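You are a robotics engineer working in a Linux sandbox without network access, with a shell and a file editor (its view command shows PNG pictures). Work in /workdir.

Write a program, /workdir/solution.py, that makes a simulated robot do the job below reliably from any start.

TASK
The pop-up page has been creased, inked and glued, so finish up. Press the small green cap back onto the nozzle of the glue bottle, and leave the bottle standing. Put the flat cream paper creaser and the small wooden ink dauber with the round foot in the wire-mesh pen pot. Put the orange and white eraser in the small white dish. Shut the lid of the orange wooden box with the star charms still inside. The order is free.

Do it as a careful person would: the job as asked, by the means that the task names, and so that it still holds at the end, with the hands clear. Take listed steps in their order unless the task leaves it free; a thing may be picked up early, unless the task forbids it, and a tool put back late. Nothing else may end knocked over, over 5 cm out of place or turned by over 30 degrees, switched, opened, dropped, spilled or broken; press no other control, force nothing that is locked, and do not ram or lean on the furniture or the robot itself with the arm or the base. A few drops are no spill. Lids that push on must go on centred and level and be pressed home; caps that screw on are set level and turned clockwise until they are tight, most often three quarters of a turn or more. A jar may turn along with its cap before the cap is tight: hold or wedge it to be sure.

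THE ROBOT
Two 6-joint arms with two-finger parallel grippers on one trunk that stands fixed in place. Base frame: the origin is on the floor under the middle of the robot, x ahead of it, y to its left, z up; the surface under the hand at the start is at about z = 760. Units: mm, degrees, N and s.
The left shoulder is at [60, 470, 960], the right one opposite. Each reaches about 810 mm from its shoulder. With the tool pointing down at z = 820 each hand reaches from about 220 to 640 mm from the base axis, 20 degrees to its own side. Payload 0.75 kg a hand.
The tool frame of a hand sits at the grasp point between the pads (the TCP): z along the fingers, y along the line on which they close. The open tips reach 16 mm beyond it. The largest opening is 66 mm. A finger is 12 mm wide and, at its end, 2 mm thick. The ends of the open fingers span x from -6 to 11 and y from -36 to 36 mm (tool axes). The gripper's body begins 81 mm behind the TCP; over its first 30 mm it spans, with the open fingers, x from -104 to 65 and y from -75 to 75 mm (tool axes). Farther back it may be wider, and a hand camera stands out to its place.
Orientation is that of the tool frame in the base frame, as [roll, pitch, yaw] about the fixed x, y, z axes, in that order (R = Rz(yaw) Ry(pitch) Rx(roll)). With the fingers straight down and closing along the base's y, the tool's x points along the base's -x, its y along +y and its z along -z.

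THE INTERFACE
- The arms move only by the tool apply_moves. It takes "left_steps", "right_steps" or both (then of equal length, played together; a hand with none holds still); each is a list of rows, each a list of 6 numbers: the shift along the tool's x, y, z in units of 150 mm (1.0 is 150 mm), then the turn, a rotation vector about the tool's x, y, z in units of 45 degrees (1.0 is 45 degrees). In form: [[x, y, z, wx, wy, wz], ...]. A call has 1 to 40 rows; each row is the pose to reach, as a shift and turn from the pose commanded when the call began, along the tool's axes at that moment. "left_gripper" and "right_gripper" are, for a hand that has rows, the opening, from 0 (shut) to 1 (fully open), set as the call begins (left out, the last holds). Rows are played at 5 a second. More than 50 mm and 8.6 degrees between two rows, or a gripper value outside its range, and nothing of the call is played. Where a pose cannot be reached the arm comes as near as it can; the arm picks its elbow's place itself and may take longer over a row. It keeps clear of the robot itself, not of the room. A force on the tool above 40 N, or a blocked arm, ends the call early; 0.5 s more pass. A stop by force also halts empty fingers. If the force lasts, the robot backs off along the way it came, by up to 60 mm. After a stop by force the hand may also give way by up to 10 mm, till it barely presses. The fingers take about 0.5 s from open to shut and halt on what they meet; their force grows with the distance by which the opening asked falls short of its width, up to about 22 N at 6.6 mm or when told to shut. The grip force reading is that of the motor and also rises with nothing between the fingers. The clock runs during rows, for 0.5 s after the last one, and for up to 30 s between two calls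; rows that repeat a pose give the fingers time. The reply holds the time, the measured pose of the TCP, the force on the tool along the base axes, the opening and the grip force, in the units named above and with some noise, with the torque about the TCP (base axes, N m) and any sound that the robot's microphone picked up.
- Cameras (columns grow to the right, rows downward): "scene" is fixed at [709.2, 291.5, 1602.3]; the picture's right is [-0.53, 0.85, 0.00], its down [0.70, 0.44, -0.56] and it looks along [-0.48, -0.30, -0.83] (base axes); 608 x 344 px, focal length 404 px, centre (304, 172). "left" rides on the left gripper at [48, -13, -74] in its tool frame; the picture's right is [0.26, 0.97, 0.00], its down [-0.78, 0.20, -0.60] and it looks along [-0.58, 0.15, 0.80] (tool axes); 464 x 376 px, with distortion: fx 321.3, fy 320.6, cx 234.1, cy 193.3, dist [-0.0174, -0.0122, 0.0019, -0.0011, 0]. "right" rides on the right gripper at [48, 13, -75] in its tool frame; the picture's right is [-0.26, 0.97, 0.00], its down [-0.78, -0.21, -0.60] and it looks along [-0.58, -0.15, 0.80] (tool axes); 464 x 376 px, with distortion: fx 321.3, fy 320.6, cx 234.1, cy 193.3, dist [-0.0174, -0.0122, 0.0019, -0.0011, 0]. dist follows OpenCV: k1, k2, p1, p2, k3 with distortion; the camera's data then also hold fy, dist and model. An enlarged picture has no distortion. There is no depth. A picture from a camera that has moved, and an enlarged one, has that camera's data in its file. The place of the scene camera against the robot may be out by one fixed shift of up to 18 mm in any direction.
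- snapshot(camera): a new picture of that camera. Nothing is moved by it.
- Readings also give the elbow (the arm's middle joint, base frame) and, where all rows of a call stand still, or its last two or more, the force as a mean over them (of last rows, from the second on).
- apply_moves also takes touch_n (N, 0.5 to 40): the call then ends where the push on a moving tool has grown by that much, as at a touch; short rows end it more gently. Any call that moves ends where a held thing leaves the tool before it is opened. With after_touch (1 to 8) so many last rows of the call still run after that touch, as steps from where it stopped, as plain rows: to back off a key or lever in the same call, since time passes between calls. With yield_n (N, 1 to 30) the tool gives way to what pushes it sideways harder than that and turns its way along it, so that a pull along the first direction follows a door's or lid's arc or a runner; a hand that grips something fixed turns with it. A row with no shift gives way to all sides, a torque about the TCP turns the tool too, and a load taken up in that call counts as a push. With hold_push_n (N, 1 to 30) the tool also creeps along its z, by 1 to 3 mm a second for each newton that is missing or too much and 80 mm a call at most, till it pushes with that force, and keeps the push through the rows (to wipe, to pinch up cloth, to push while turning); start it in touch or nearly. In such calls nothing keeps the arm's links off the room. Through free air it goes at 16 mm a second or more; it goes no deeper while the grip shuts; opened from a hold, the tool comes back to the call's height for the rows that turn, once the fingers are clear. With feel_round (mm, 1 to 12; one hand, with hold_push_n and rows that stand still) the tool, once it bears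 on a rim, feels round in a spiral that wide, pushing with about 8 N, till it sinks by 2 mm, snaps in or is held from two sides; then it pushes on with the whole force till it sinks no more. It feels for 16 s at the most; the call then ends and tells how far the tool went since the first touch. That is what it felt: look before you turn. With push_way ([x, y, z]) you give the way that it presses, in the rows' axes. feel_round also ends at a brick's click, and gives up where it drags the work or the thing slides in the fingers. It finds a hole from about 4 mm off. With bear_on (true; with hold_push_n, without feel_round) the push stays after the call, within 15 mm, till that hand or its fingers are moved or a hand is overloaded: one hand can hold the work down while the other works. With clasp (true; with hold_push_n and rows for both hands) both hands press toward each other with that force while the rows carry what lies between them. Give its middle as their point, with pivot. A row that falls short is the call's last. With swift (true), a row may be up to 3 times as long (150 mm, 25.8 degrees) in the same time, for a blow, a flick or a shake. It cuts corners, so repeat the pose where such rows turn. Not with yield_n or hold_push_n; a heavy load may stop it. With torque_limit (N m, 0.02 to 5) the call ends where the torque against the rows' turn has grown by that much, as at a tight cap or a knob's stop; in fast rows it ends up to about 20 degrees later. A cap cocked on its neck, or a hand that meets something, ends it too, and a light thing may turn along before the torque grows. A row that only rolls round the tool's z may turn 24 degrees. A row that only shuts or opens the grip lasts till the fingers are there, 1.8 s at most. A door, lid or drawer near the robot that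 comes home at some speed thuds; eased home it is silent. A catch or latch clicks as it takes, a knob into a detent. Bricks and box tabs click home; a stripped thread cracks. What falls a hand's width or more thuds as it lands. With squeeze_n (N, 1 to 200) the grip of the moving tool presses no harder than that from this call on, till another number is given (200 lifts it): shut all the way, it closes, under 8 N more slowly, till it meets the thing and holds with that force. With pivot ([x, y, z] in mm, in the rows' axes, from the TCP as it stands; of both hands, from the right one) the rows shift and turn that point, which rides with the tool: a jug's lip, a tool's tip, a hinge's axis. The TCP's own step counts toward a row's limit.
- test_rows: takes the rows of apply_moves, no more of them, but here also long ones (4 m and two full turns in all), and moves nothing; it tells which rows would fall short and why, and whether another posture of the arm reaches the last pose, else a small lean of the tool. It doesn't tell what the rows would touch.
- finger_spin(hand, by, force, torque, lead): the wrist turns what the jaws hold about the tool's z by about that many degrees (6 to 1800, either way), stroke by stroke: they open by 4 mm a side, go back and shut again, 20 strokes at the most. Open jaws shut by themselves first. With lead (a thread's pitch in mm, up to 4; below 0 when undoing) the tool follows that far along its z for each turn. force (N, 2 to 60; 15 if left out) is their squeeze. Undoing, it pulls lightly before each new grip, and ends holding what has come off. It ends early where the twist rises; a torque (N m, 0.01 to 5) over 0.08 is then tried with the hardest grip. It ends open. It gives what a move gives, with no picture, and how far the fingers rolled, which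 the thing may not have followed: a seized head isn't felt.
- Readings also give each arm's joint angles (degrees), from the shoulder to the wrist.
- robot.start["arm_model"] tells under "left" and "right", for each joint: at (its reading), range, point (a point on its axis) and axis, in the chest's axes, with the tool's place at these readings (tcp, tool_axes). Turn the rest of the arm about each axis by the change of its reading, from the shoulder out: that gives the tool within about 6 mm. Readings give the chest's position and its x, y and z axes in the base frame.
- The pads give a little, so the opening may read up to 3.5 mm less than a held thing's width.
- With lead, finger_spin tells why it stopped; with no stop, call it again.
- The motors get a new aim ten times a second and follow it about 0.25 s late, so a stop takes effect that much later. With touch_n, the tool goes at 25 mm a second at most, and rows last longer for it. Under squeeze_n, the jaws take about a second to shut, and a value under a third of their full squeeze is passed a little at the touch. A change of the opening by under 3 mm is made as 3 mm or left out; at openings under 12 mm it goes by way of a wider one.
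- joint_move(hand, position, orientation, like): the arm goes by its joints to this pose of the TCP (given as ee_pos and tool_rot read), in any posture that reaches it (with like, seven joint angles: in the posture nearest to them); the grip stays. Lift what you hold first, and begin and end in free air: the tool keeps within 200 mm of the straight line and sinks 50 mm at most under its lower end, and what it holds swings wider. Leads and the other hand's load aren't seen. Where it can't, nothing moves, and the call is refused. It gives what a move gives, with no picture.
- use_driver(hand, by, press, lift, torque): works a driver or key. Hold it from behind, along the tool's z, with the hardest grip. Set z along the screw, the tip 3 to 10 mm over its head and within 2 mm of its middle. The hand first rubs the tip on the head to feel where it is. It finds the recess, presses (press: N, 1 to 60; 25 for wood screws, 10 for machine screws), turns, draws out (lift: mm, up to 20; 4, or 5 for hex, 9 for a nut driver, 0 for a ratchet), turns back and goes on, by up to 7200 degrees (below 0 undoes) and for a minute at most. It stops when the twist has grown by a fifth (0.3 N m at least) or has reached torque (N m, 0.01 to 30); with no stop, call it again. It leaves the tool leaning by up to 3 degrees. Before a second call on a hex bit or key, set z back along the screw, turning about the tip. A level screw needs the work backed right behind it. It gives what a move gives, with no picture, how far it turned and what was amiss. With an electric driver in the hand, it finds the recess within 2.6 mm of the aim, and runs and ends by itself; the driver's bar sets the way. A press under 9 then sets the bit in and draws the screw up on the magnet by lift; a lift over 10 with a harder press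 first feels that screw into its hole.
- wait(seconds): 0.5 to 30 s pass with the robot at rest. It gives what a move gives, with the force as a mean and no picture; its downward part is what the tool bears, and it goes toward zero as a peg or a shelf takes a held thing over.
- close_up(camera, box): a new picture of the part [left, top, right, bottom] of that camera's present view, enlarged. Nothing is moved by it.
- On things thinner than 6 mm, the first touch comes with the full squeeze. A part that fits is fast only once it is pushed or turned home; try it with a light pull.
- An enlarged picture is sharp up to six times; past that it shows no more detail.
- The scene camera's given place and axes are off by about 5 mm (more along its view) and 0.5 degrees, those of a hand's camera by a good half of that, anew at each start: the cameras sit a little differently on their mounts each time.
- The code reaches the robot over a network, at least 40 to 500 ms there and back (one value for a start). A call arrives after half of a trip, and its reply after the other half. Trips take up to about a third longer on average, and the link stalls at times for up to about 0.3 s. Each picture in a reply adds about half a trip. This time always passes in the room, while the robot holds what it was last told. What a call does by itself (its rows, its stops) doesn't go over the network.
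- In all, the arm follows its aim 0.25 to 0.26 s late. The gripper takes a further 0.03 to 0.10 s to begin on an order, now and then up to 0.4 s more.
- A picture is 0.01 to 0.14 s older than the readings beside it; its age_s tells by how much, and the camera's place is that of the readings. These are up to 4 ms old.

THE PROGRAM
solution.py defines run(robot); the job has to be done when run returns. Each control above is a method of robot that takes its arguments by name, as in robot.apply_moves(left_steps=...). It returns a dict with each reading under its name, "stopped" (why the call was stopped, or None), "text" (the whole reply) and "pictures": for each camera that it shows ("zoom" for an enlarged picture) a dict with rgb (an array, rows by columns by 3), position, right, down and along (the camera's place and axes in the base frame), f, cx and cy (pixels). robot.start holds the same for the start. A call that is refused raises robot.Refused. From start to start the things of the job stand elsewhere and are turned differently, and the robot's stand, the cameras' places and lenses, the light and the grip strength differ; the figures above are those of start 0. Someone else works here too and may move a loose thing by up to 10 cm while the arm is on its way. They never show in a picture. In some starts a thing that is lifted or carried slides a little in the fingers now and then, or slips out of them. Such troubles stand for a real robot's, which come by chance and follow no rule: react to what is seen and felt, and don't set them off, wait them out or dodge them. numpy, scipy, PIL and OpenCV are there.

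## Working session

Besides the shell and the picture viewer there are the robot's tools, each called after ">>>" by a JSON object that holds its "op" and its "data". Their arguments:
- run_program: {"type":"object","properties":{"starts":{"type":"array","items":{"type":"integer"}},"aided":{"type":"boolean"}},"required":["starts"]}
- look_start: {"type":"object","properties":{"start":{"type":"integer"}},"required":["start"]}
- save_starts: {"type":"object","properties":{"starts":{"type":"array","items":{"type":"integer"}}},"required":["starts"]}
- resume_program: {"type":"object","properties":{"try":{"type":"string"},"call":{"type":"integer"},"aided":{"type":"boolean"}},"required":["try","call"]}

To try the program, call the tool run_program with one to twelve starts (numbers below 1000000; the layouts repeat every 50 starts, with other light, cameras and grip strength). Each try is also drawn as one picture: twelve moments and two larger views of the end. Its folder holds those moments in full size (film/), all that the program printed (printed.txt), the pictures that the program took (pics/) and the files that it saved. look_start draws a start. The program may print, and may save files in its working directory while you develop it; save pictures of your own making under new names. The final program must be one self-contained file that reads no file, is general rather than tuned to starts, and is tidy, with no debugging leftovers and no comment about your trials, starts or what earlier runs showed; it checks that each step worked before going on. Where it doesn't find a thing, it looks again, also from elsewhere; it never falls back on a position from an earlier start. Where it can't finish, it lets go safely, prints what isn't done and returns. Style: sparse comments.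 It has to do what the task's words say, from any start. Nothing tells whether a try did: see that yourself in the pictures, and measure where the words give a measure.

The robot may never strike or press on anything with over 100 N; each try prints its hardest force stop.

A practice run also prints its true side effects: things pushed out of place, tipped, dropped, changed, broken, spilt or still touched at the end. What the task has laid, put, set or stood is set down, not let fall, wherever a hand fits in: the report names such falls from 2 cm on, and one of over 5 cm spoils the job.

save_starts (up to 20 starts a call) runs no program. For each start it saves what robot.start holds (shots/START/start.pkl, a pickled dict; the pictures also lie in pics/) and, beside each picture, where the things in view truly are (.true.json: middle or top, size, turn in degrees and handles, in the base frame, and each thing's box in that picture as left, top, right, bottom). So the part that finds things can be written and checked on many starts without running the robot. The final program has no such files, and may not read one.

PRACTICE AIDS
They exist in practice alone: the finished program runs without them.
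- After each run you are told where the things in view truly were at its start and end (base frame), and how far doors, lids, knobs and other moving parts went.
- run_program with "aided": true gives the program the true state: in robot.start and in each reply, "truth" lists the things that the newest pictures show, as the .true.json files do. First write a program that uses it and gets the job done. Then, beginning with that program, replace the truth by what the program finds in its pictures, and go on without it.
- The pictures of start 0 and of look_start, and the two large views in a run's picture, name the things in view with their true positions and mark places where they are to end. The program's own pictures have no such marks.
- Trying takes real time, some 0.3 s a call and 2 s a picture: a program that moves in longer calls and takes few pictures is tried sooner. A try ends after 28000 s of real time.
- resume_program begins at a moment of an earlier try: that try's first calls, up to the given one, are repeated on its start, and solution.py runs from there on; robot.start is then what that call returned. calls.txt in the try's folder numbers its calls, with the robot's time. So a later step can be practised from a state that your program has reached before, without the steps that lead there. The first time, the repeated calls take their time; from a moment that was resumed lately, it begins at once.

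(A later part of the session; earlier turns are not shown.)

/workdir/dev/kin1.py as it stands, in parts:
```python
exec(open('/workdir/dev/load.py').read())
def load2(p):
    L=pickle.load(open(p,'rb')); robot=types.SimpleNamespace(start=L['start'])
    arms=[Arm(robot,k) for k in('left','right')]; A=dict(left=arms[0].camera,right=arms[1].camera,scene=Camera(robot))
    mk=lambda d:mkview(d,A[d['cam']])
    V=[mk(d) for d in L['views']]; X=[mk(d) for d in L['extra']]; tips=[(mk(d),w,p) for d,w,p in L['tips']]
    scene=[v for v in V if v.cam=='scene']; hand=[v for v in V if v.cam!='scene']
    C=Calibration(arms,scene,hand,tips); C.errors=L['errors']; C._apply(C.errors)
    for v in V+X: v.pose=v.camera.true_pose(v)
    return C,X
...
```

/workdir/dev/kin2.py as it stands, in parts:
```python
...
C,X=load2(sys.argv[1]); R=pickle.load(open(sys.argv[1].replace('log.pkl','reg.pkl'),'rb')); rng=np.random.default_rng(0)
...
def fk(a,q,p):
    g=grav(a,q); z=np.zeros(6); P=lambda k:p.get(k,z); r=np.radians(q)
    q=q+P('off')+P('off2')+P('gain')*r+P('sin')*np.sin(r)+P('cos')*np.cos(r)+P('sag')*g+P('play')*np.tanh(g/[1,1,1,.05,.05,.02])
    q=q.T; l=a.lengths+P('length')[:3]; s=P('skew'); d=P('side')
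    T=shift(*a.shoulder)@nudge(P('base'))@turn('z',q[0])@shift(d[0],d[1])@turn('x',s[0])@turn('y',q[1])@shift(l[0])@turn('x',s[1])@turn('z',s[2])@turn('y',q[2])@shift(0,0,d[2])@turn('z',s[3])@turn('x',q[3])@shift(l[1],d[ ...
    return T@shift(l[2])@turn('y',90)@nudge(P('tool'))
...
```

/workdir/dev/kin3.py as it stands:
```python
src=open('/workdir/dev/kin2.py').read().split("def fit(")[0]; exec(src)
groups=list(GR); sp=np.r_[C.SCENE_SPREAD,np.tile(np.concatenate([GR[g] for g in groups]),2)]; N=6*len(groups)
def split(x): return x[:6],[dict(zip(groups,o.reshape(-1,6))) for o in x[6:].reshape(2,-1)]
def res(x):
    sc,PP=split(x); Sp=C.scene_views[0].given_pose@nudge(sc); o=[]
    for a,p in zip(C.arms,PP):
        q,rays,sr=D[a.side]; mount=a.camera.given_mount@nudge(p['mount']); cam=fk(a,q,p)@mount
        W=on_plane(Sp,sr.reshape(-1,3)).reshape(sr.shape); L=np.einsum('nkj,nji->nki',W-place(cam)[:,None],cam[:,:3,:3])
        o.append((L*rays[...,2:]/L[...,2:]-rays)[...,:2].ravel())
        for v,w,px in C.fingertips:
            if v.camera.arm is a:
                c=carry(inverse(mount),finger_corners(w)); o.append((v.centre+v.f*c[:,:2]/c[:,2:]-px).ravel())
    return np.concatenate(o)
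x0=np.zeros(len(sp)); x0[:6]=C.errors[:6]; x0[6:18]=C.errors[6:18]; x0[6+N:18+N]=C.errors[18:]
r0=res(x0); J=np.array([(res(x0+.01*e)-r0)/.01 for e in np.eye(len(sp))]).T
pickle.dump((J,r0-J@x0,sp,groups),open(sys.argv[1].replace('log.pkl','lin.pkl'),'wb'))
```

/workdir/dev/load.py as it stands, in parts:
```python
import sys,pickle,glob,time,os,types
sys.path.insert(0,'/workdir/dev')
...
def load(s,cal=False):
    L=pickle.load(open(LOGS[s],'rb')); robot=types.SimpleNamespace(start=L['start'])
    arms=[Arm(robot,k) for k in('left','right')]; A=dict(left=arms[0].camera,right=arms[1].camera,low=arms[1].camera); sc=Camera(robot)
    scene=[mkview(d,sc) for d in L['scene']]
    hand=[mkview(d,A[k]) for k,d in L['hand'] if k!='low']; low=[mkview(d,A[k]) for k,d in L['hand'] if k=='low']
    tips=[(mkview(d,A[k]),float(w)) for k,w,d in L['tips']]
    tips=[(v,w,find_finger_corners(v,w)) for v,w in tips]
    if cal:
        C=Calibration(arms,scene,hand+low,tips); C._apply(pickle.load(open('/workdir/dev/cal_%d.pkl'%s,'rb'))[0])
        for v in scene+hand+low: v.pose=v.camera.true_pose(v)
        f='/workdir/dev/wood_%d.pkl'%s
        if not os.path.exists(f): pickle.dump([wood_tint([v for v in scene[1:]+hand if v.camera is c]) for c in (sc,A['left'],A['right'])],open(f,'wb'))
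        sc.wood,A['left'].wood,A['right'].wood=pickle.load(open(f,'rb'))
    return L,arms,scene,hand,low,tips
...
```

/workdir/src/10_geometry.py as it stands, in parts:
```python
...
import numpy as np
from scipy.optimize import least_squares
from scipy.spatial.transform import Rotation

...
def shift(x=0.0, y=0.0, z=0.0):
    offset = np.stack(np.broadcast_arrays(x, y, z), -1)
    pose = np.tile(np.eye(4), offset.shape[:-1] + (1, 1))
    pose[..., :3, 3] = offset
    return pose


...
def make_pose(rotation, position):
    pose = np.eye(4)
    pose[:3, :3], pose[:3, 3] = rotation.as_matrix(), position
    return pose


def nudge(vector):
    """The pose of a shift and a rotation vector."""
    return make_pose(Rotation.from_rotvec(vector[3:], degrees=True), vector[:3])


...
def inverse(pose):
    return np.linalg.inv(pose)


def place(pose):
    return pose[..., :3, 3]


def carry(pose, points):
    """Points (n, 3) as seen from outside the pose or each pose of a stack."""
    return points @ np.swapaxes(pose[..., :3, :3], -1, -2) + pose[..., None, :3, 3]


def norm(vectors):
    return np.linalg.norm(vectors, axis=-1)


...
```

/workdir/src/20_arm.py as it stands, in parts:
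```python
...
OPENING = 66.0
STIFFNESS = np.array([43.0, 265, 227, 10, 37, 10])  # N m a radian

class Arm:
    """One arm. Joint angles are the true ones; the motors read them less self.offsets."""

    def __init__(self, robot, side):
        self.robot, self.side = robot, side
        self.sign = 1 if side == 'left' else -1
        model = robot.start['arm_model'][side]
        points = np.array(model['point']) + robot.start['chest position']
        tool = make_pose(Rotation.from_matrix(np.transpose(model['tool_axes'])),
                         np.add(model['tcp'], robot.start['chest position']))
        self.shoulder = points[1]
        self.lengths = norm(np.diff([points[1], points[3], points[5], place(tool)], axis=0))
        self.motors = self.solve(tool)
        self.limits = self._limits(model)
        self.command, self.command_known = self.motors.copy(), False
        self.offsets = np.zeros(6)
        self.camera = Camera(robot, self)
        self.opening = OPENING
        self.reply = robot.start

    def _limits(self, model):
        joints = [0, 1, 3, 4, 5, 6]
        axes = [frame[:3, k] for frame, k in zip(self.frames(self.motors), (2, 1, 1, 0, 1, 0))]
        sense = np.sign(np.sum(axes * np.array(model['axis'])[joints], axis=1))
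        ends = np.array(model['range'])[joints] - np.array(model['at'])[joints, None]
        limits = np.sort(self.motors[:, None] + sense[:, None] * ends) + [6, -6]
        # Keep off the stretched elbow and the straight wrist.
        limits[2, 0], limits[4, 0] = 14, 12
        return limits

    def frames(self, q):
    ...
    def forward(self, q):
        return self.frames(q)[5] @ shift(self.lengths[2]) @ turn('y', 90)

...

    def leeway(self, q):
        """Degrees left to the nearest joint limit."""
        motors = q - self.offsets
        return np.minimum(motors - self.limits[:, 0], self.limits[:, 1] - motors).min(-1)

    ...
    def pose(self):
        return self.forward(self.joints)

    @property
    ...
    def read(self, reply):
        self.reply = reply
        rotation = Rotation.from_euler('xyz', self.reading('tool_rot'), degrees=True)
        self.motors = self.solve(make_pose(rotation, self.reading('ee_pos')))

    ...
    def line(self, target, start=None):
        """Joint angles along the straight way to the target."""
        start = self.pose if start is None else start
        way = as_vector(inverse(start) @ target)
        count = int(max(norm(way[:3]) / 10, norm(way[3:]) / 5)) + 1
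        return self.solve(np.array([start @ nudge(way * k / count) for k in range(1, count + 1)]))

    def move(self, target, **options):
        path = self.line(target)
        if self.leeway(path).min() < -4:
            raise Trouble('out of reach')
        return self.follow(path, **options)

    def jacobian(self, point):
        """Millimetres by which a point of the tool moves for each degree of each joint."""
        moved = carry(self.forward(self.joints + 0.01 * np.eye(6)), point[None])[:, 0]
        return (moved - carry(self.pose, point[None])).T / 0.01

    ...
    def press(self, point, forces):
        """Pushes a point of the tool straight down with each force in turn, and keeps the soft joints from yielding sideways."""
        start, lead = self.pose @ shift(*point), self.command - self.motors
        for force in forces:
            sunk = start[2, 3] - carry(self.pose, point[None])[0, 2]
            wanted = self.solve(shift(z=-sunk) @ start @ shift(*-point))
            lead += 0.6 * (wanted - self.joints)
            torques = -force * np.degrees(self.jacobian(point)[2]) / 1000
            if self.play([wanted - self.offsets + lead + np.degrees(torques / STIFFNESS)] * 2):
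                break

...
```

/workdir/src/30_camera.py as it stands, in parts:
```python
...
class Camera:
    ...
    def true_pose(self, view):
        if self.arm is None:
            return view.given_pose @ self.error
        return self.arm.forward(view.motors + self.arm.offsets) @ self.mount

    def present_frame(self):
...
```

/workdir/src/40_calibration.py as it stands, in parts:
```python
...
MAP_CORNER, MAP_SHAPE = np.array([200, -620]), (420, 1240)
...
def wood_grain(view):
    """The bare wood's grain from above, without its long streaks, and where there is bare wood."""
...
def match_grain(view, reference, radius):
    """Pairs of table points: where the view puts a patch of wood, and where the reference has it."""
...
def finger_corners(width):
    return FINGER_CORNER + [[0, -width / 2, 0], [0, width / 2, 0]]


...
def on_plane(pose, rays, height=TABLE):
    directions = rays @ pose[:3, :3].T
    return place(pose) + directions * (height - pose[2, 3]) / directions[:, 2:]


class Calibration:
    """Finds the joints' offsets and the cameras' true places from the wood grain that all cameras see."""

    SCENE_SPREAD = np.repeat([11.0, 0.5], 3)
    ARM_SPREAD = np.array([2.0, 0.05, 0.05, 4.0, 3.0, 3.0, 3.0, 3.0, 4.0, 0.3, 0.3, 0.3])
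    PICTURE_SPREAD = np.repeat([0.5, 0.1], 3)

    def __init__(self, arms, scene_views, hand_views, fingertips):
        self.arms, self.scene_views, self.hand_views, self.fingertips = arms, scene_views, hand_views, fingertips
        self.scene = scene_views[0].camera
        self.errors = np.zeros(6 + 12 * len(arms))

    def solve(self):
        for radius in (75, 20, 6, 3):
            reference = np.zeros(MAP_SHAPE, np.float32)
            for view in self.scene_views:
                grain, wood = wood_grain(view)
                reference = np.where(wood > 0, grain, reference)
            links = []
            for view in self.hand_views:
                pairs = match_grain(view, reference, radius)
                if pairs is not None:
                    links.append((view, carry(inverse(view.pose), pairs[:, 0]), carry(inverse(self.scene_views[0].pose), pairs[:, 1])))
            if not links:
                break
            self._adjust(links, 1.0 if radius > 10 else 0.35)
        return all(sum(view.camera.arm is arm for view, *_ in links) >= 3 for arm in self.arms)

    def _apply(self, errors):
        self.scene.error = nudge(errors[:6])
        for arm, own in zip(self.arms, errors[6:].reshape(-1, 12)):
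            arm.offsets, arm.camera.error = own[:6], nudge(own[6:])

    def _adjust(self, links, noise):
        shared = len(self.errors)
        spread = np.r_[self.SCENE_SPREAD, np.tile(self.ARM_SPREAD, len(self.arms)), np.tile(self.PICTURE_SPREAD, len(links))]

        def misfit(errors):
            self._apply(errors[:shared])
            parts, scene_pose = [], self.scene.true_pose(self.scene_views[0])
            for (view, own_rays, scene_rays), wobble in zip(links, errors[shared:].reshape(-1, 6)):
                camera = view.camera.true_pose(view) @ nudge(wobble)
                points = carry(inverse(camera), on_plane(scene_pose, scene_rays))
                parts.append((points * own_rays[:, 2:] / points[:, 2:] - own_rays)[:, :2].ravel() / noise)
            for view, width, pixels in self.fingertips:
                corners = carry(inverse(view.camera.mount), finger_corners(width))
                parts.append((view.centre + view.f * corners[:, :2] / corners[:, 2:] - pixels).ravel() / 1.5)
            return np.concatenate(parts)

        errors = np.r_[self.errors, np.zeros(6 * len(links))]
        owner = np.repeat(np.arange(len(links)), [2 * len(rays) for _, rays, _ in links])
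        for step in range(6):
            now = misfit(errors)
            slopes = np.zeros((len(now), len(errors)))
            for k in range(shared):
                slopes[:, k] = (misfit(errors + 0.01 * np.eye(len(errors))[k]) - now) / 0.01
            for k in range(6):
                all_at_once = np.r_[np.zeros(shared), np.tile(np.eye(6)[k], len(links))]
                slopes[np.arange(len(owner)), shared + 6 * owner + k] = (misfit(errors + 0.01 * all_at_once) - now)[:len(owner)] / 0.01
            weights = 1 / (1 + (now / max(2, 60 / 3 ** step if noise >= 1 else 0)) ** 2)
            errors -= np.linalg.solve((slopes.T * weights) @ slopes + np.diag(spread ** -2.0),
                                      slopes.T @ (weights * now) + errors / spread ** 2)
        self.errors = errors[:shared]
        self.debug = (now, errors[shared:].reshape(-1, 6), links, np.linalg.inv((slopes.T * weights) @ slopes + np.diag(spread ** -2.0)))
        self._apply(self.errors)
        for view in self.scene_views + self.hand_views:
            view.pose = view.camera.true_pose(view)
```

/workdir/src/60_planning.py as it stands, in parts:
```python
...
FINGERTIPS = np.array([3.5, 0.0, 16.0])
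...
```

```bash
cd /workdir; cat > dev/kin5.py <<'E'
exec(open('/workdir/dev/kin3.py').read().split("pickle.dump")[0])
def tips(x): return np.vstack([carry(fk(a,D[a.side][0],p),FINGERTIPS[None])[:,0] for a,p in zip(C.arms,split(x)[1])]).ravel()
t0=tips(x0); Jt=np.array([(tips(x0+.01*e)-t0)/.01 for e in np.eye(len(sp))]).T; r=r0-J@x0
own=[];side=[];k=0
for s,a in enumerate(C.arms):
    n=len(D[a.side][0]); own+=list(np.repeat(np.arange(k,k+n),2*K))+[-1]*4; k+=n; side+=[s]*n
own=np.array(own); side=np.array(side); Q=np.vstack([D[a.side][0] for a in C.arms])
def solve(rows,scale):
    s=sp*np.r_[np.ones(6),np.tile(np.repeat([scale.get(g,0) for g in groups],6),2)]; A=J[rows]*s/np.where(own[rows]<0,1.5,2.0)[:,None]
    return -s*np.linalg.solve(A.T@A+np.eye(len(s)),A.T@(r[rows]/np.where(own[rows]<0,1.5,2.0)))
ALL={g:1 for g in groups}; ref=solve(own>-9,ALL); rng=np.random.default_rng(0); z=Q/[20,15,30,40,25,70]
B=dict(off=1,mount=1)
for name,sc in dict(plain=B,all=ALL,half={**{g:.5 for g in groups},**B},a=dict(B,off2=.5,base=.6,length=1,sin=.5,cos=.5),b=dict(B,off2=.5,base=.6,length=1,sin=.5,cos=.5,side=.5),c=dict(B,off2=.5,base=.6,length=1,sin=.5,cos=.5,side=.5,skew=.4),d=dict(B,off2=.5,base=.6,length=1,sag=.5,side=.5,skew=.4)).items():
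    o=[]
    for n in (7,10,14,18):
        E=[]
        for rep in range(12):
            S=[]
            for s in (0,1):
                I=np.flatnonzero(side==s); T=[rng.choice(I)]
                while len(T)<n: T.append(I[np.min(norm(z[I][:,None]-z[T]),1).argmax()])
                S+=T
            e=(Jt@(solve(np.isin(own,S+[-1]),sc)-ref)).reshape(-1,3); E.append(e[~np.isin(np.arange(len(e)),S)]-e.mean(0)*[1,1,0])
        E=np.vstack(E); o.append('n%d xy %.1f z %.1f max %.1f'%(n,np.sqrt((E[:,:2]**2).sum(1).mean()),np.sqrt((E[:,2]**2).mean()),np.percentile(norm(E),97)))
    print('%-6s'%name,' | '.join(o))
E
export OMP_NUM_THREADS=1 OPENBLAS_NUM_THREADS=1; (python dev/kin5.py runs/017_start0/log.pkl >/tmp/a.txt 2>&1 & python dev/kin5.py runs/017_start3/log.pkl > /tmp/b.txt 2>&1; wait); cat /tmp/a.txt /tmp/b.txt
```

```text
plain  n7 xy 1.4 z 1.9 max 5.4 | n10 xy 1.4 z 1.5 max 4.2 | n14 xy 1.5 z 1.2 max 3.1 | n18 xy 1.5 z 1.1 max 3.0
all    n7 xy 0.8 z 0.6 max 1.8 | n10 xy 0.8 z 0.5 max 1.8 | n14 xy 0.5 z 0.4 max 1.2 | n18 xy 0.4 z 0.3 max 0.9
half   n7 xy 0.7 z 0.6 max 1.8 | n10 xy 0.6 z 0.6 max 1.5 | n14 xy 0.5 z 0.4 max 1.4 | n18 xy 0.4 z 0.3 max 1.0
a      n7 xy 0.8 z 0.7 max 1.8 | n10 xy 0.8 z 0.6 max 1.7 | n14 xy 0.7 z 0.5 max 1.4 | n18 xy 0.7 z 0.6 max 1.4
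b      n7 xy 0.9 z 0.7 max 1.9 | n10 xy 0.8 z 0.6 max 1.7 | n14 xy 0.7 z 0.5 max 1.4 | n18 xy 0.7 z 0.6 max 1.4
c      n7 xy 0.9 z 0.7 max 1.9 | n10 xy 0.8 z 0.6 max 1.9 | n14 xy 0.7 z 0.5 max 1.4 | n18 xy 0.7 z 0.6 max 1.3
d      n7 xy 0.8 z 0.6 max 1.8 | n10 xy 0.7 z 0.6 max 1.6 | n14 xy 0.7 z 0.6 max 1.5 | n18 xy 0.7 z 0.6 max 1.5
plain  n7 xy 3.0 z 1.7 max 5.6 | n10 xy 3.0 z 1.1 max 5.2 | n14 xy 3.0 z 1.1 max 5.2 | n18 xy 2.9 z 1.0 max 5.4
all    n7 xy 1.6 z 1.1 max 3.4 | n10 xy 1.1 z 0.9 max 2.6 | n14 xy 0.9 z 0.5 max 1.8 | n18 xy 0.5 z 0.4 max 1.4
half   n7 xy 1.6 z 0.9 max 3.4 | n10 xy 1.4 z 0.8 max 3.2 | n14 xy 1.2 z 0.7 max 2.5 | n18 xy 1.0 z 0.4 max 1.9
a      n7 xy 1.9 z 1.2 max 4.0 | n10 xy 1.4 z 1.1 max 3.0 | n14 xy 1.3 z 1.0 max 2.4 | n18 xy 1.2 z 1.0 max 2.5
b      n7 xy 1.6 z 1.2 max 3.4 | n10 xy 1.5 z 1.1 max 3.2 | n14 xy 1.3 z 1.0 max 2.4 | n18 xy 1.2 z 0.9 max 2.3
c      n7 xy 1.6 z 1.2 max 3.6 | n10 xy 1.5 z 1.0 max 3.3 | n14 xy 1.3 z 0.8 max 2.5 | n18 xy 1.2 z 0.9 max 2.2
d      n7 xy 1.5 z 1.4 max 3.5 | n10 xy 1.6 z 1.4 max 3.7 | n14 xy 1.6 z 1.7 max 4.0 | n18 xy 1.5 z 1.7 max 3.9
```

```bash
cd /workdir
python - <<'E'
p='/workdir/src/20_arm.py'; s=open(p).read()
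s=s.replace('''    """One arm. Joint angles are the true ones; the motors read them less self.offsets."""''','''    """One arm. The motors read the joint angles less self.offsets; self.flaws bend the arm a little more."""''')
s=s.replace("        self.offsets = np.zeros(6)\n","        self.offsets, self.flaws = np.zeros(6), np.zeros(self.flaw_basis(self.motors).shape[1])\n")
s=s.replace("limits[2, 0], limits[4, 0] = 14, 12","limits[2, 0], limits[4, 0] = 24, 14")
s=s.replace('''    def leeway(self, q):''','''    def flaw_basis(self, q):
        """How likely faults of the links and gears shift and turn the tool, one in each column."""
        columns, tool = [], inverse(self.forward(q))
        for frame, angle in zip(tool @ self.frames(q), np.radians(q)):
            axes = frame[:3, :3]
            shifts = np.vstack([axes, np.zeros((3, 3))])
            turns = np.vstack([np.radians(np.cross(place(frame), axes.T)).T, axes])
            fault = np.hstack([FAULT[0] * shifts, FAULT[1] * turns])
            columns += [fault, fault * np.sin(angle), fault * np.cos(angle)]
        return np.hstack(columns)

    def flaw(self, q):
        return nudge(self.flaw_basis(q) @ self.flaws)

    def joints_for(self, pose):
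        return self.solve(pose @ inverse(self.flaw(self.solve(pose))))

    def leeway(self, q):''')
s=s.replace("        return self.forward(self.joints)\n","        return self.forward(self.joints) @ self.flaw(self.joints)\n")
s=s.replace("return self.solve(np.array([start @ nudge(way * k / count) for k in range(1, count + 1)]))","return np.array([self.joints_for(start @ nudge(way * k / count)) for k in range(1, count + 1)])")
s=s.replace('''        moved = carry(self.forward(self.joints + 0.01 * np.eye(6)), point[None])[:, 0]
        return (moved - carry(self.pose, point[None])).T / 0.01''','''        points = carry(self.forward(self.joints + 0.01 * np.eye(7, 6)), point[None])[:, 0]
        return (points[:6] - points[6]).T / 0.01''')
s=s.replace("wanted = self.solve(shift(z=-sunk)","wanted = self.joints_for(shift(z=-sunk)")
s=s.replace("STIFFNESS =","FAULT = [1.0, 0.2]\nSTIFFNESS =")
a=s.index("    def move(self"); b=s.index("    def jacobian")
s=s[:a]+s[b:]
open(p,'w').write(s)

p='/workdir/src/30_camera.py'; s=open(p).read()
s=s.replace("        return self.arm.forward(view.motors + self.arm.offsets) @ self.mount\n","        joints = view.motors + self.arm.offsets\n        return self.arm.forward(joints) @ self.arm.flaw(joints) @ self.mount\n")
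open(p,'w').write(s)

p='/workdir/src/40_calibration.py'; s=open(p).read()
s=s[:s.index('class Calibration:')]+'''class Calibration:
    """Finds the arms' errors and the cameras' true places from the wood grain that all cameras see."""

    SCENE_SPREAD = np.repeat([11.0, 0.5], 3)
    ARM_SPREAD = np.array([2.0, 0.3, 0.3, 4.0, 3.0, 3.0, 3.0, 3.0, 4.0, 0.3, 0.3, 0.3])
    PICTURE_SPREAD = np.repeat([0.3, 0.06], 3)

    def __init__(self, arms, scene_views, fingertips):
        self.arms, self.scene_views, self.fingertips = arms, scene_views, fingertips
        self.scene = scene_views[0].camera
        self.errors, self.links = np.zeros(6 + 12 * len(arms)), []

    def solve(self, hand_views):
        for radius in (75, 20, 6, 3):
            self.reference, self.reference_pose = np.zeros(MAP_SHAPE, np.float32), self.scene_views[0].pose
            for view in self.scene_views:
                grain, wood = wood_grain(view)
                self.reference = np.where(wood > 0, grain, self.reference)
            self.links = [link for link in (self._link(view, radius) for view in hand_views) if link]
            if any(sum(view.camera.arm is arm for view, *_ in self.links) < 3 for arm in self.arms):
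                return False
            self._adjust(*((1.0, [60, 20, 7, 2, 2]) if radius > 10 else (0.35, [4, 2, 2])))
            for view in self.scene_views + hand_views:
                view.pose = view.camera.true_pose(view)
        return True

    def include(self, view):
        """Learns from one more picture of a hand's camera, if it shows enough wood."""
        link = self._link(view, 6)
        if link:
            self.links.append(link)
            self._adjust(0.35, [4, 2, 2])
            view.pose = view.camera.true_pose(view)

    def _link(self, view, radius):
        pairs = match_grain(view, self.reference, radius)
        if pairs is not None:
            pairs = pairs[::len(pairs) // 60 + 1]
            return view, carry(inverse(view.pose), pairs[:, 0]), carry(inverse(self.reference_pose), pairs[:, 1])

    def _apply(self, errors):
        self.scene.error = nudge(errors[:6])
        for arm, own in zip(self.arms, errors[6:].reshape(-1, 12)):
            arm.offsets, arm.camera.error = own[:6], nudge(own[6:])

    def _adjust(self, noise, outlier_limits):
        """Gauss-Newton steps on the shared errors and on a wobble of the tool in each picture."""
        views, own_rays, scene_rays = zip(*self.links)
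        owner = np.repeat(np.arange(len(views)), [len(rays) for rays in own_rays])
        own_rays, scene_rays, shared = np.vstack(own_rays), np.vstack(scene_rays), len(self.errors)
        motors, sides = np.array([view.motors for view in views]), np.array([self.arms.index(view.camera.arm) for view in views])

        def misfit(errors):
            self._apply(errors[:shared])
            wobbles = nudge(errors[shared:].reshape(-1, 6))
            cameras = np.array([arm.forward(motors + arm.offsets) @ wobbles @ arm.camera.mount for arm in self.arms])
            points = on_plane(self.scene.true_pose(self.scene_views[0]), scene_rays)
            points = carry(inverse(cameras[sides, np.arange(len(views))])[owner], points[:, None])[:, 0]
            parts = [(points * own_rays[:, 2:] / points[:, 2:] - own_rays)[:, :2].ravel() / noise]
            for view, width, pixels in self.fingertips:
                corners = carry(inverse(view.camera.mount), finger_corners(width))
                parts.append((view.centre + view.f * corners[:, :2] / corners[:, 2:] - pixels).ravel() / 1.5)
            return np.concatenate(parts)

        # The wobbles are mostly due to the arms' flaws, so they are alike in like postures.
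        basis = np.vstack([np.kron(np.eye(len(self.arms))[side], self.arms[side].flaw_basis(q + self.arms[side].offsets))
                           for side, q in zip(sides, motors)])
        wobble_prior = inverse(basis @ basis.T + np.diag(np.tile(self.PICTURE_SPREAD ** 2, len(views))))
        prior = block_diag(np.diag(np.r_[self.SCENE_SPREAD, np.tile(self.ARM_SPREAD, len(self.arms))] ** -2), wobble_prior)
        errors, rows = np.r_[self.errors, basis @ np.concatenate([arm.flaws for arm in self.arms])], np.repeat(owner, 2)
        for limit in outlier_limits:
            now = misfit(errors)
            slopes = np.zeros((len(now), len(errors)))
            for k in range(shared):
                slopes[:, k] = (misfit(errors + 0.01 * np.eye(len(errors))[k]) - now) / 0.01
            for k in range(6):
                all_at_once = np.r_[np.zeros(shared), np.tile(np.eye(6)[k], len(views))]
                slopes[np.arange(len(rows)), shared + 6 * rows + k] = (misfit(errors + 0.01 * all_at_once) - now)[:len(rows)] / 0.01
            weights = 1 / (1 + (now / limit) ** 2)
            errors -= np.linalg.solve((slopes.T * weights) @ slopes + prior, slopes.T @ (weights * now) + prior @ errors)
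        self.errors = errors[:shared]
        self._apply(self.errors)
        for arm, flaws in zip(self.arms, np.split(basis.T @ wobble_prior @ errors[shared:], len(self.arms))):
            arm.flaws = flaws


'''
open(p,'w').write(s)
p='/workdir/src/10_geometry.py'; s=open(p).read()
s=s.replace("from scipy.optimize import least_squares","from scipy.linalg import block_diag")
s=s.replace('''    pose = np.eye(4)
    pose[:3, :3], pose[:3, 3] = rotation.as_matrix(), position
''','''    pose = shift(*np.transpose(position))
    pose[..., :3, :3] = rotation.as_matrix()
''').replace("Rotation.from_rotvec(vector[3:], degrees=True), vector[:3])","Rotation.from_rotvec(vector[..., 3:], degrees=True), vector[..., :3])")
open(p,'w').write(s)
p='/workdir/dev/load.py'; s=open(p).read()
s=s.replace("import sys,","from scipy.optimize import least_squares\nimport sys,").replace("Calibration(arms,scene,hand+low,tips)","Calibration(arms,scene,tips)")
open(p,'w').write(s)
E
sed -i 's/Calibration(arms,scene,hand,tips);/Calibration(arms,scene,tips); C.hand_views=hand;/' dev/kin1.py
cat > dev/kin6.py <<'E'
exec(open('/workdir/dev/kin1.py').read().split("if __name__")[0])
C,X=load2(sys.argv[1]); V=C.hand_views+X
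for v in V+C.scene_views: v.pose=v.given_pose
C.errors*=0; t0=time.time(); print(C.solve(V),len(C.links),len(V),time.time()-t0); print(C.errors)
LK=[l for l in C.links if len(l[1])>=25]; e0=C.errors.copy(); F0=[a.flaws for a in C.arms]
tip=lambda v:carry(v.camera.true_pose(v)@inverse(v.camera.mount),FINGERTIPS[None])[0]
FAULT[:]=[2,.5]; C._adjust(.35,[2,2]); ref=np.array([tip(l[0]) for l in LK]); e0=C.errors.copy()
z=np.array([l[0].motors for l in LK])/[20,15,30,40,25,70]; side=np.array([l[0].cam=='left' for l in LK])
for f in ([1,.2],[.5,.1],[1,.1],[.5,.2],[2,.2],[1,.35],[2,.5]):
    FAULT[:]=f; o=[]
    for n in (9,14):
        E=[]; rng=np.random.default_rng(0)
        for rep in range(6):
            S=[]
            for s in (0,1):
                I=np.flatnonzero(side==s); T=[rng.choice(I)]
                while len(T)<n: T.append(I[np.min(norm(z[I][:,None]-z[T]),1).argmax()])
                S+=T
            C.links=[LK[i] for i in S]; C.errors=e0.copy(); t0=time.time(); C._adjust(.35,[10,2,2]); dt=time.time()-t0
            e=np.array([tip(l[0]) for l in LK])-ref; E.append(e[~np.isin(np.arange(len(e)),S)]-e.mean(0)*[1,1,0])
        E=np.vstack(E); o.append('n%d xy %.2f z %.2f max %.1f'%(n,np.sqrt((E[:,:2]**2).sum(1).mean()),np.sqrt((E[:,2]**2).mean()),np.percentile(norm(E),97)))
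    print(f,' | '.join(o),'%.1fs'%dt,flush=True)
E
export OMP_NUM_THREADS=1 OPENBLAS_NUM_THREADS=1; (python dev/kin6.py runs/017_start0/log.pkl >/tmp/a.txt 2>&1 & python dev/kin6.py runs/017_start3/log.pkl > /tmp/b.txt 2>&1; wait); cat /tmp/a.txt /tmp/b.txt
```

```text
True 66 66 43.501081466674805
[-18.4   3.6  -1.8  -0.4  -0.   -0.2   0.2  -0.1  -0.1  -1.6  -2.1   2.    1.1  -1.7   0.   -0.2   0.1  -0.    1.8   0.1  -0.1  -6.1  -1.4   1.1  -1.    1.9  -6.2  -0.2  -0.   -0. ]
[1, 0.2] n9 xy 0.85 z 0.62 max 1.9 | n14 xy 0.47 z 0.43 max 1.3 0.1s
[0.5, 0.1] n9 xy 0.77 z 0.57 max 1.9 | n14 xy 0.55 z 0.47 max 1.4 0.1s
[1, 0.1] n9 xy 0.89 z 0.72 max 2.1 | n14 xy 0.54 z 0.46 max 1.5 0.1s
[0.5, 0.2] n9 xy 0.77 z 0.55 max 1.9 | n14 xy 0.49 z 0.46 max 1.4 0.1s
[2, 0.2] n9 xy 1.04 z 0.82 max 2.4 | n14 xy 0.52 z 0.52 max 1.4 0.1s
[1, 0.35] n9 xy 0.90 z 0.62 max 2.2 | n14 xy 0.48 z 0.45 max 1.3 0.1s
[2, 0.5] n9 xy 1.07 z 0.72 max 2.6 | n14 xy 0.53 z 0.54 max 1.5 0.1s
True 61 66 40.95189619064331
[15.2 -6.3 -8.2  0.3 -0.9 -0.6  1.3  0.1 -0.1 -2.7  3.3  0.6 -1.9  1.7  1.5 -0.  -0.1 -0.2 -0.2 -0.2 -0.3  4.7 -0.5  3.  -0.9 -1.2 -5.3  0.1 -0.1  0. ]
[1, 0.2] n9 xy 1.32 z 1.21 max 3.1 | n14 xy 1.01 z 0.86 max 2.3 0.1s
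[0.5, 0.1] n9 xy 1.19 z 0.96 max 2.5 | n14 xy 0.94 z 0.81 max 2.0 0.1s
[1, 0.1] n9 xy 1.33 z 1.12 max 2.9 | n14 xy 1.02 z 0.80 max 2.2 0.1s
[0.5, 0.2] n9 xy 1.24 z 0.98 max 2.7 | n14 xy 0.94 z 0.82 max 2.1 0.1s
[2, 0.2] n9 xy 1.69 z 1.52 max 3.9 | n14 xy 1.13 z 0.98 max 2.6 0.1s
[1, 0.35] n9 xy 1.35 z 1.23 max 3.2 | n14 xy 1.02 z 0.89 max 2.3 0.1s
[2, 0.5] n9 xy 1.73 z 1.57 max 4.1 | n14 xy 1.19 z 1.09 max 2.8 0.1s
```

```bash
cd /workdir && ls -la . src dev && wc -l src/*.py
```

```text
.:
total 100
drwxr-xr-x  8 agent agent  4096 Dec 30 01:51 .
drwxr-xr-x 22 root  root   4096 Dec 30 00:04 ..
drwxr-xr-x  2 agent agent  4096 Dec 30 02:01 dev
drwxr-xr-x  2 agent agent  4096 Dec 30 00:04 pics
drwxr-xr-x 33 agent agent  4096 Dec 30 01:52 runs
drwxr-xr-x 32 agent agent  4096 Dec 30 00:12 shots
-rw-r--r--  1 agent agent 64785 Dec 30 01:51 solution.py
drwxr-xr-x  2 agent agent  4096 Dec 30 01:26 src
drwxr-xr-x  3 agent agent  4096 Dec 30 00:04 start0

dev:
total 4316
drwxr-xr-x 2 agent agent    4096 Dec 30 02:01 .
drwxr-xr-x 8 agent agent    4096 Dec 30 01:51 ..
-rwxr-xr-x 1 agent agent     118 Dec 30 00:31 build.sh
-rw-r--r-- 1 agent agent     667 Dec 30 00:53 cal1.py
-rw-r--r-- 1 agent agent     802 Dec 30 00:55 cal2.py
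-rw-r--r-- 1 agent agent     889 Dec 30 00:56 cal3.py
-rw-r--r-- 1 agent agent     741 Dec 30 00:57 cal4.py
-rw-r--r-- 1 agent agent  102871 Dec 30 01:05 cal_0.pkl
-rw-r--r-- 1 agent agent  107409 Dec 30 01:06 cal_1.pkl
-rw-r--r-- 1 agent agent   80185 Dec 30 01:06 cal_10.pkl
-rw-r--r-- 1 agent agent   95597 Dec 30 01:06 cal_11.pkl
-rw-r--r-- 1 agent agent  118471 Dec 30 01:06 cal_2.pkl
-rw-r--r-- 1 agent agent   62198 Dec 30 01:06 cal_3.pkl
-rw-r--r-- 1 agent agent   64454 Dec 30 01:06 cal_4.pkl
-rw-r--r-- 1 agent agent   71837 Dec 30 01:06 cal_5.pkl
-rw-r--r-- 1 agent agent  100493 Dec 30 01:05 cal_6.pkl
-rw-r--r-- 1 agent agent   96125 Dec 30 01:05 cal_7.pkl
-rw-r--r-- 1 agent agent   80233 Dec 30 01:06 cal_8.pkl
-rw-r--r-- 1 agent agent   85395 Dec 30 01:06 cal_9.pkl
-rw-r--r-- 1 agent agent     231 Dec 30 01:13 close.py
-rw-r--r-- 1 agent agent    1217 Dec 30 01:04 col1.py
-rw-r--r-- 1 agent agent     588 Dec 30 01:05 det1.py
-rw-r--r-- 1 agent agent     622 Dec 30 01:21 det2.py
-rw-r--r-- 1 agent agent     737 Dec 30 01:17 det3.py
-rw-r--r-- 1 agent agent    1191 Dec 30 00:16 exp1.py
-rw-r--r-- 1 agent agent    1465 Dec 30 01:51 exp10.py
-rw-r--r-- 1 agent agent    1555 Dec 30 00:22 exp2.py
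-rw-r--r-- 1 agent agent    1778 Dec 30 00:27 exp3.py
-rw-r--r-- 1 agent agent    2408 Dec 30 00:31 exp4.py
-rw-r--r-- 1 agent agent    2776 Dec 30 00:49 exp5.py
-rw-r--r-- 1 agent agent    1411 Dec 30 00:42 exp6.py
-rw-r--r-- 1 agent agent    2867 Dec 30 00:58 exp7.py
-rw-r--r-- 1 agent agent     395 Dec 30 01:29 exp8.py
-rw-r--r-- 1 agent agent    2410 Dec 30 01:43 exp9.py
-rw-r--r-- 1 agent agent     723 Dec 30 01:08 gauge.py
-rw-r--r-- 1 agent agent     278 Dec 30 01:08 gauge_0.pkl
-rw-r--r-- 1 agent agent     278 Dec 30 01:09 gauge_1.pkl
-rw-r--r-- 1 agent agent     278 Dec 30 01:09 gauge_10.pkl
-rw-r--r-- 1 agent agent     278 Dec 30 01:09 gauge_11.pkl
-rw-r--r-- 1 agent agent     278 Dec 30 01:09 gauge_2.pkl
-rw-r--r-- 1 agent agent     278 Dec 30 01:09 gauge_3.pkl
-rw-r--r-- 1 agent agent     278 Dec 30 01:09 gauge_4.pkl
-rw-r--r-- 1 agent agent     278 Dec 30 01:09 gauge_5.pkl
-rw-r--r-- 1 agent agent     278 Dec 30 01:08 gauge_6.pkl
-rw-r--r-- 1 agent agent     278 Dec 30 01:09 gauge_7.pkl
-rw-r--r-- 1 agent agent     278 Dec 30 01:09 gauge_8.pkl
-rw-r--r-- 1 agent agent     278 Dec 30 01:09 gauge_9.pkl
-rw-r--r-- 1 agent agent    1233 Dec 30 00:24 grip0.py
-rw-r--r-- 1 agent agent    2592 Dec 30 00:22 kin0.py
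-rw-r--r-- 1 agent agent    1930 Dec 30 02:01 kin1.py
-rw-r--r-- 1 agent agent    3171 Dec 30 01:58 kin2.py
-rw-r--r-- 1 agent agent    1134 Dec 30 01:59 kin3.py
-rw-r--r-- 1 agent agent     787 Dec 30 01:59 kin4.py
-rw-r--r-- 1 agent agent    1820 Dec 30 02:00 kin5.py
-rw-r--r-- 1 agent agent    1464 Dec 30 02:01 kin6.py
-rw-r--r-- 1 agent agent    1802 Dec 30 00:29 lag0.py
-rw-r--r-- 1 agent agent    1801 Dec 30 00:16 lib0.py
-rw-r--r-- 1 agent agent    2505 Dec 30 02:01 load.py
-rw-r--r-- 1 agent agent 3033607 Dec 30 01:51 m.png
-rw-r--r-- 1 agent agent     622 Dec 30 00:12 mont.py
-rw-r--r-- 1 agent agent     340 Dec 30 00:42 mv.py
-rw-r--r-- 1 agent agent    1513 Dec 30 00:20 ortho.py
-rw-r--r-- 1 agent agent    1186 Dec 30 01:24 plan1.py
-rw-r--r-- 1 agent agent    5194 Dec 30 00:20 reg0.py
-rw-r--r-- 1 agent agent     426 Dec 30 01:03 shape1.py
-rw-r--r-- 1 agent agent    1430 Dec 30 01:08 shape2.py
-rw-r--r-- 1 agent agent    1256 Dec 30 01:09 shape3.py
-rw-r--r-- 1 agent agent    1011 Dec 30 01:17 shape4.py
-rw-r--r-- 1 agent agent     791 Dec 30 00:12 summ.py
-rw-r--r-- 1 agent agent    3212 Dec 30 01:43 trace.py
-rw-r--r-- 1 agent agent    3168 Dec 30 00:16 truepose.py
-rw-r--r-- 1 agent agent    1093 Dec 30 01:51 vw.py
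-rw-r--r-- 1 agent agent     248 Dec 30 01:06 wood_0.pkl
-rw-r--r-- 1 agent agent     248 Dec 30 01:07 wood_1.pkl
-rw-r--r-- 1 agent agent     248 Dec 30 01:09 wood_10.pkl
-rw-r--r-- 1 agent agent     248 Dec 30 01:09 wood_11.pkl
-rw-r--r-- 1 agent agent     248 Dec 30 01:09 wood_2.pkl
-rw-r--r-- 1 agent agent     248 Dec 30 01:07 wood_3.pkl
-rw-r--r-- 1 agent agent     248 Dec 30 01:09 wood_4.pkl
-rw-r--r-- 1 agent agent     248 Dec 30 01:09 wood_5.pkl
-rw-r--r-- 1 agent agent     248 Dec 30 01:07 wood_6.pkl
-rw-r--r-- 1 agent agent     248 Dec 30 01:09 wood_7.pkl
-rw-r--r-- 1 agent agent     248 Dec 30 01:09 wood_8.pkl
-rw-r--r-- 1 agent agent     248 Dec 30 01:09 wood_9.pkl

src:
total 84
drwxr-xr-x 2 agent agent  4096 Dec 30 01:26 .
drwxr-xr-x 8 agent agent  4096 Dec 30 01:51 ..
-rw-r--r-- 1 agent agent  2276 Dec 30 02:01 10_geometry.py
-rw-r--r-- 1 agent agent 10276 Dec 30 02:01 20_arm.py
-rw-r--r-- 1 agent agent  3189 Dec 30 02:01 30_camera.py
-rw-r--r-- 1 agent agent  9807 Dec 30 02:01 40_calibration.py
-rw-r--r-- 1 agent agent  5714 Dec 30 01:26 50_things.py
-rw-r--r-- 1 agent agent  7080 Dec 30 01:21 55_seeing.py
-rw-r--r-- 1 agent agent 10746 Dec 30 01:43 60_planning.py
-rw-r--r-- 1 agent agent  6209 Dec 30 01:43 65_world.py
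-rw-r--r-- 1 agent agent  6784 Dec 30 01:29 70_job.py
   84 src/10_geometry.py
  203 src/20_arm.py
   78 src/30_camera.py
  184 src/40_calibration.py
  121 src/50_things.py
  122 src/55_seeing.py
  243 src/60_planning.py
  123 src/65_world.py
  171 src/70_job.py
 1329 total
```

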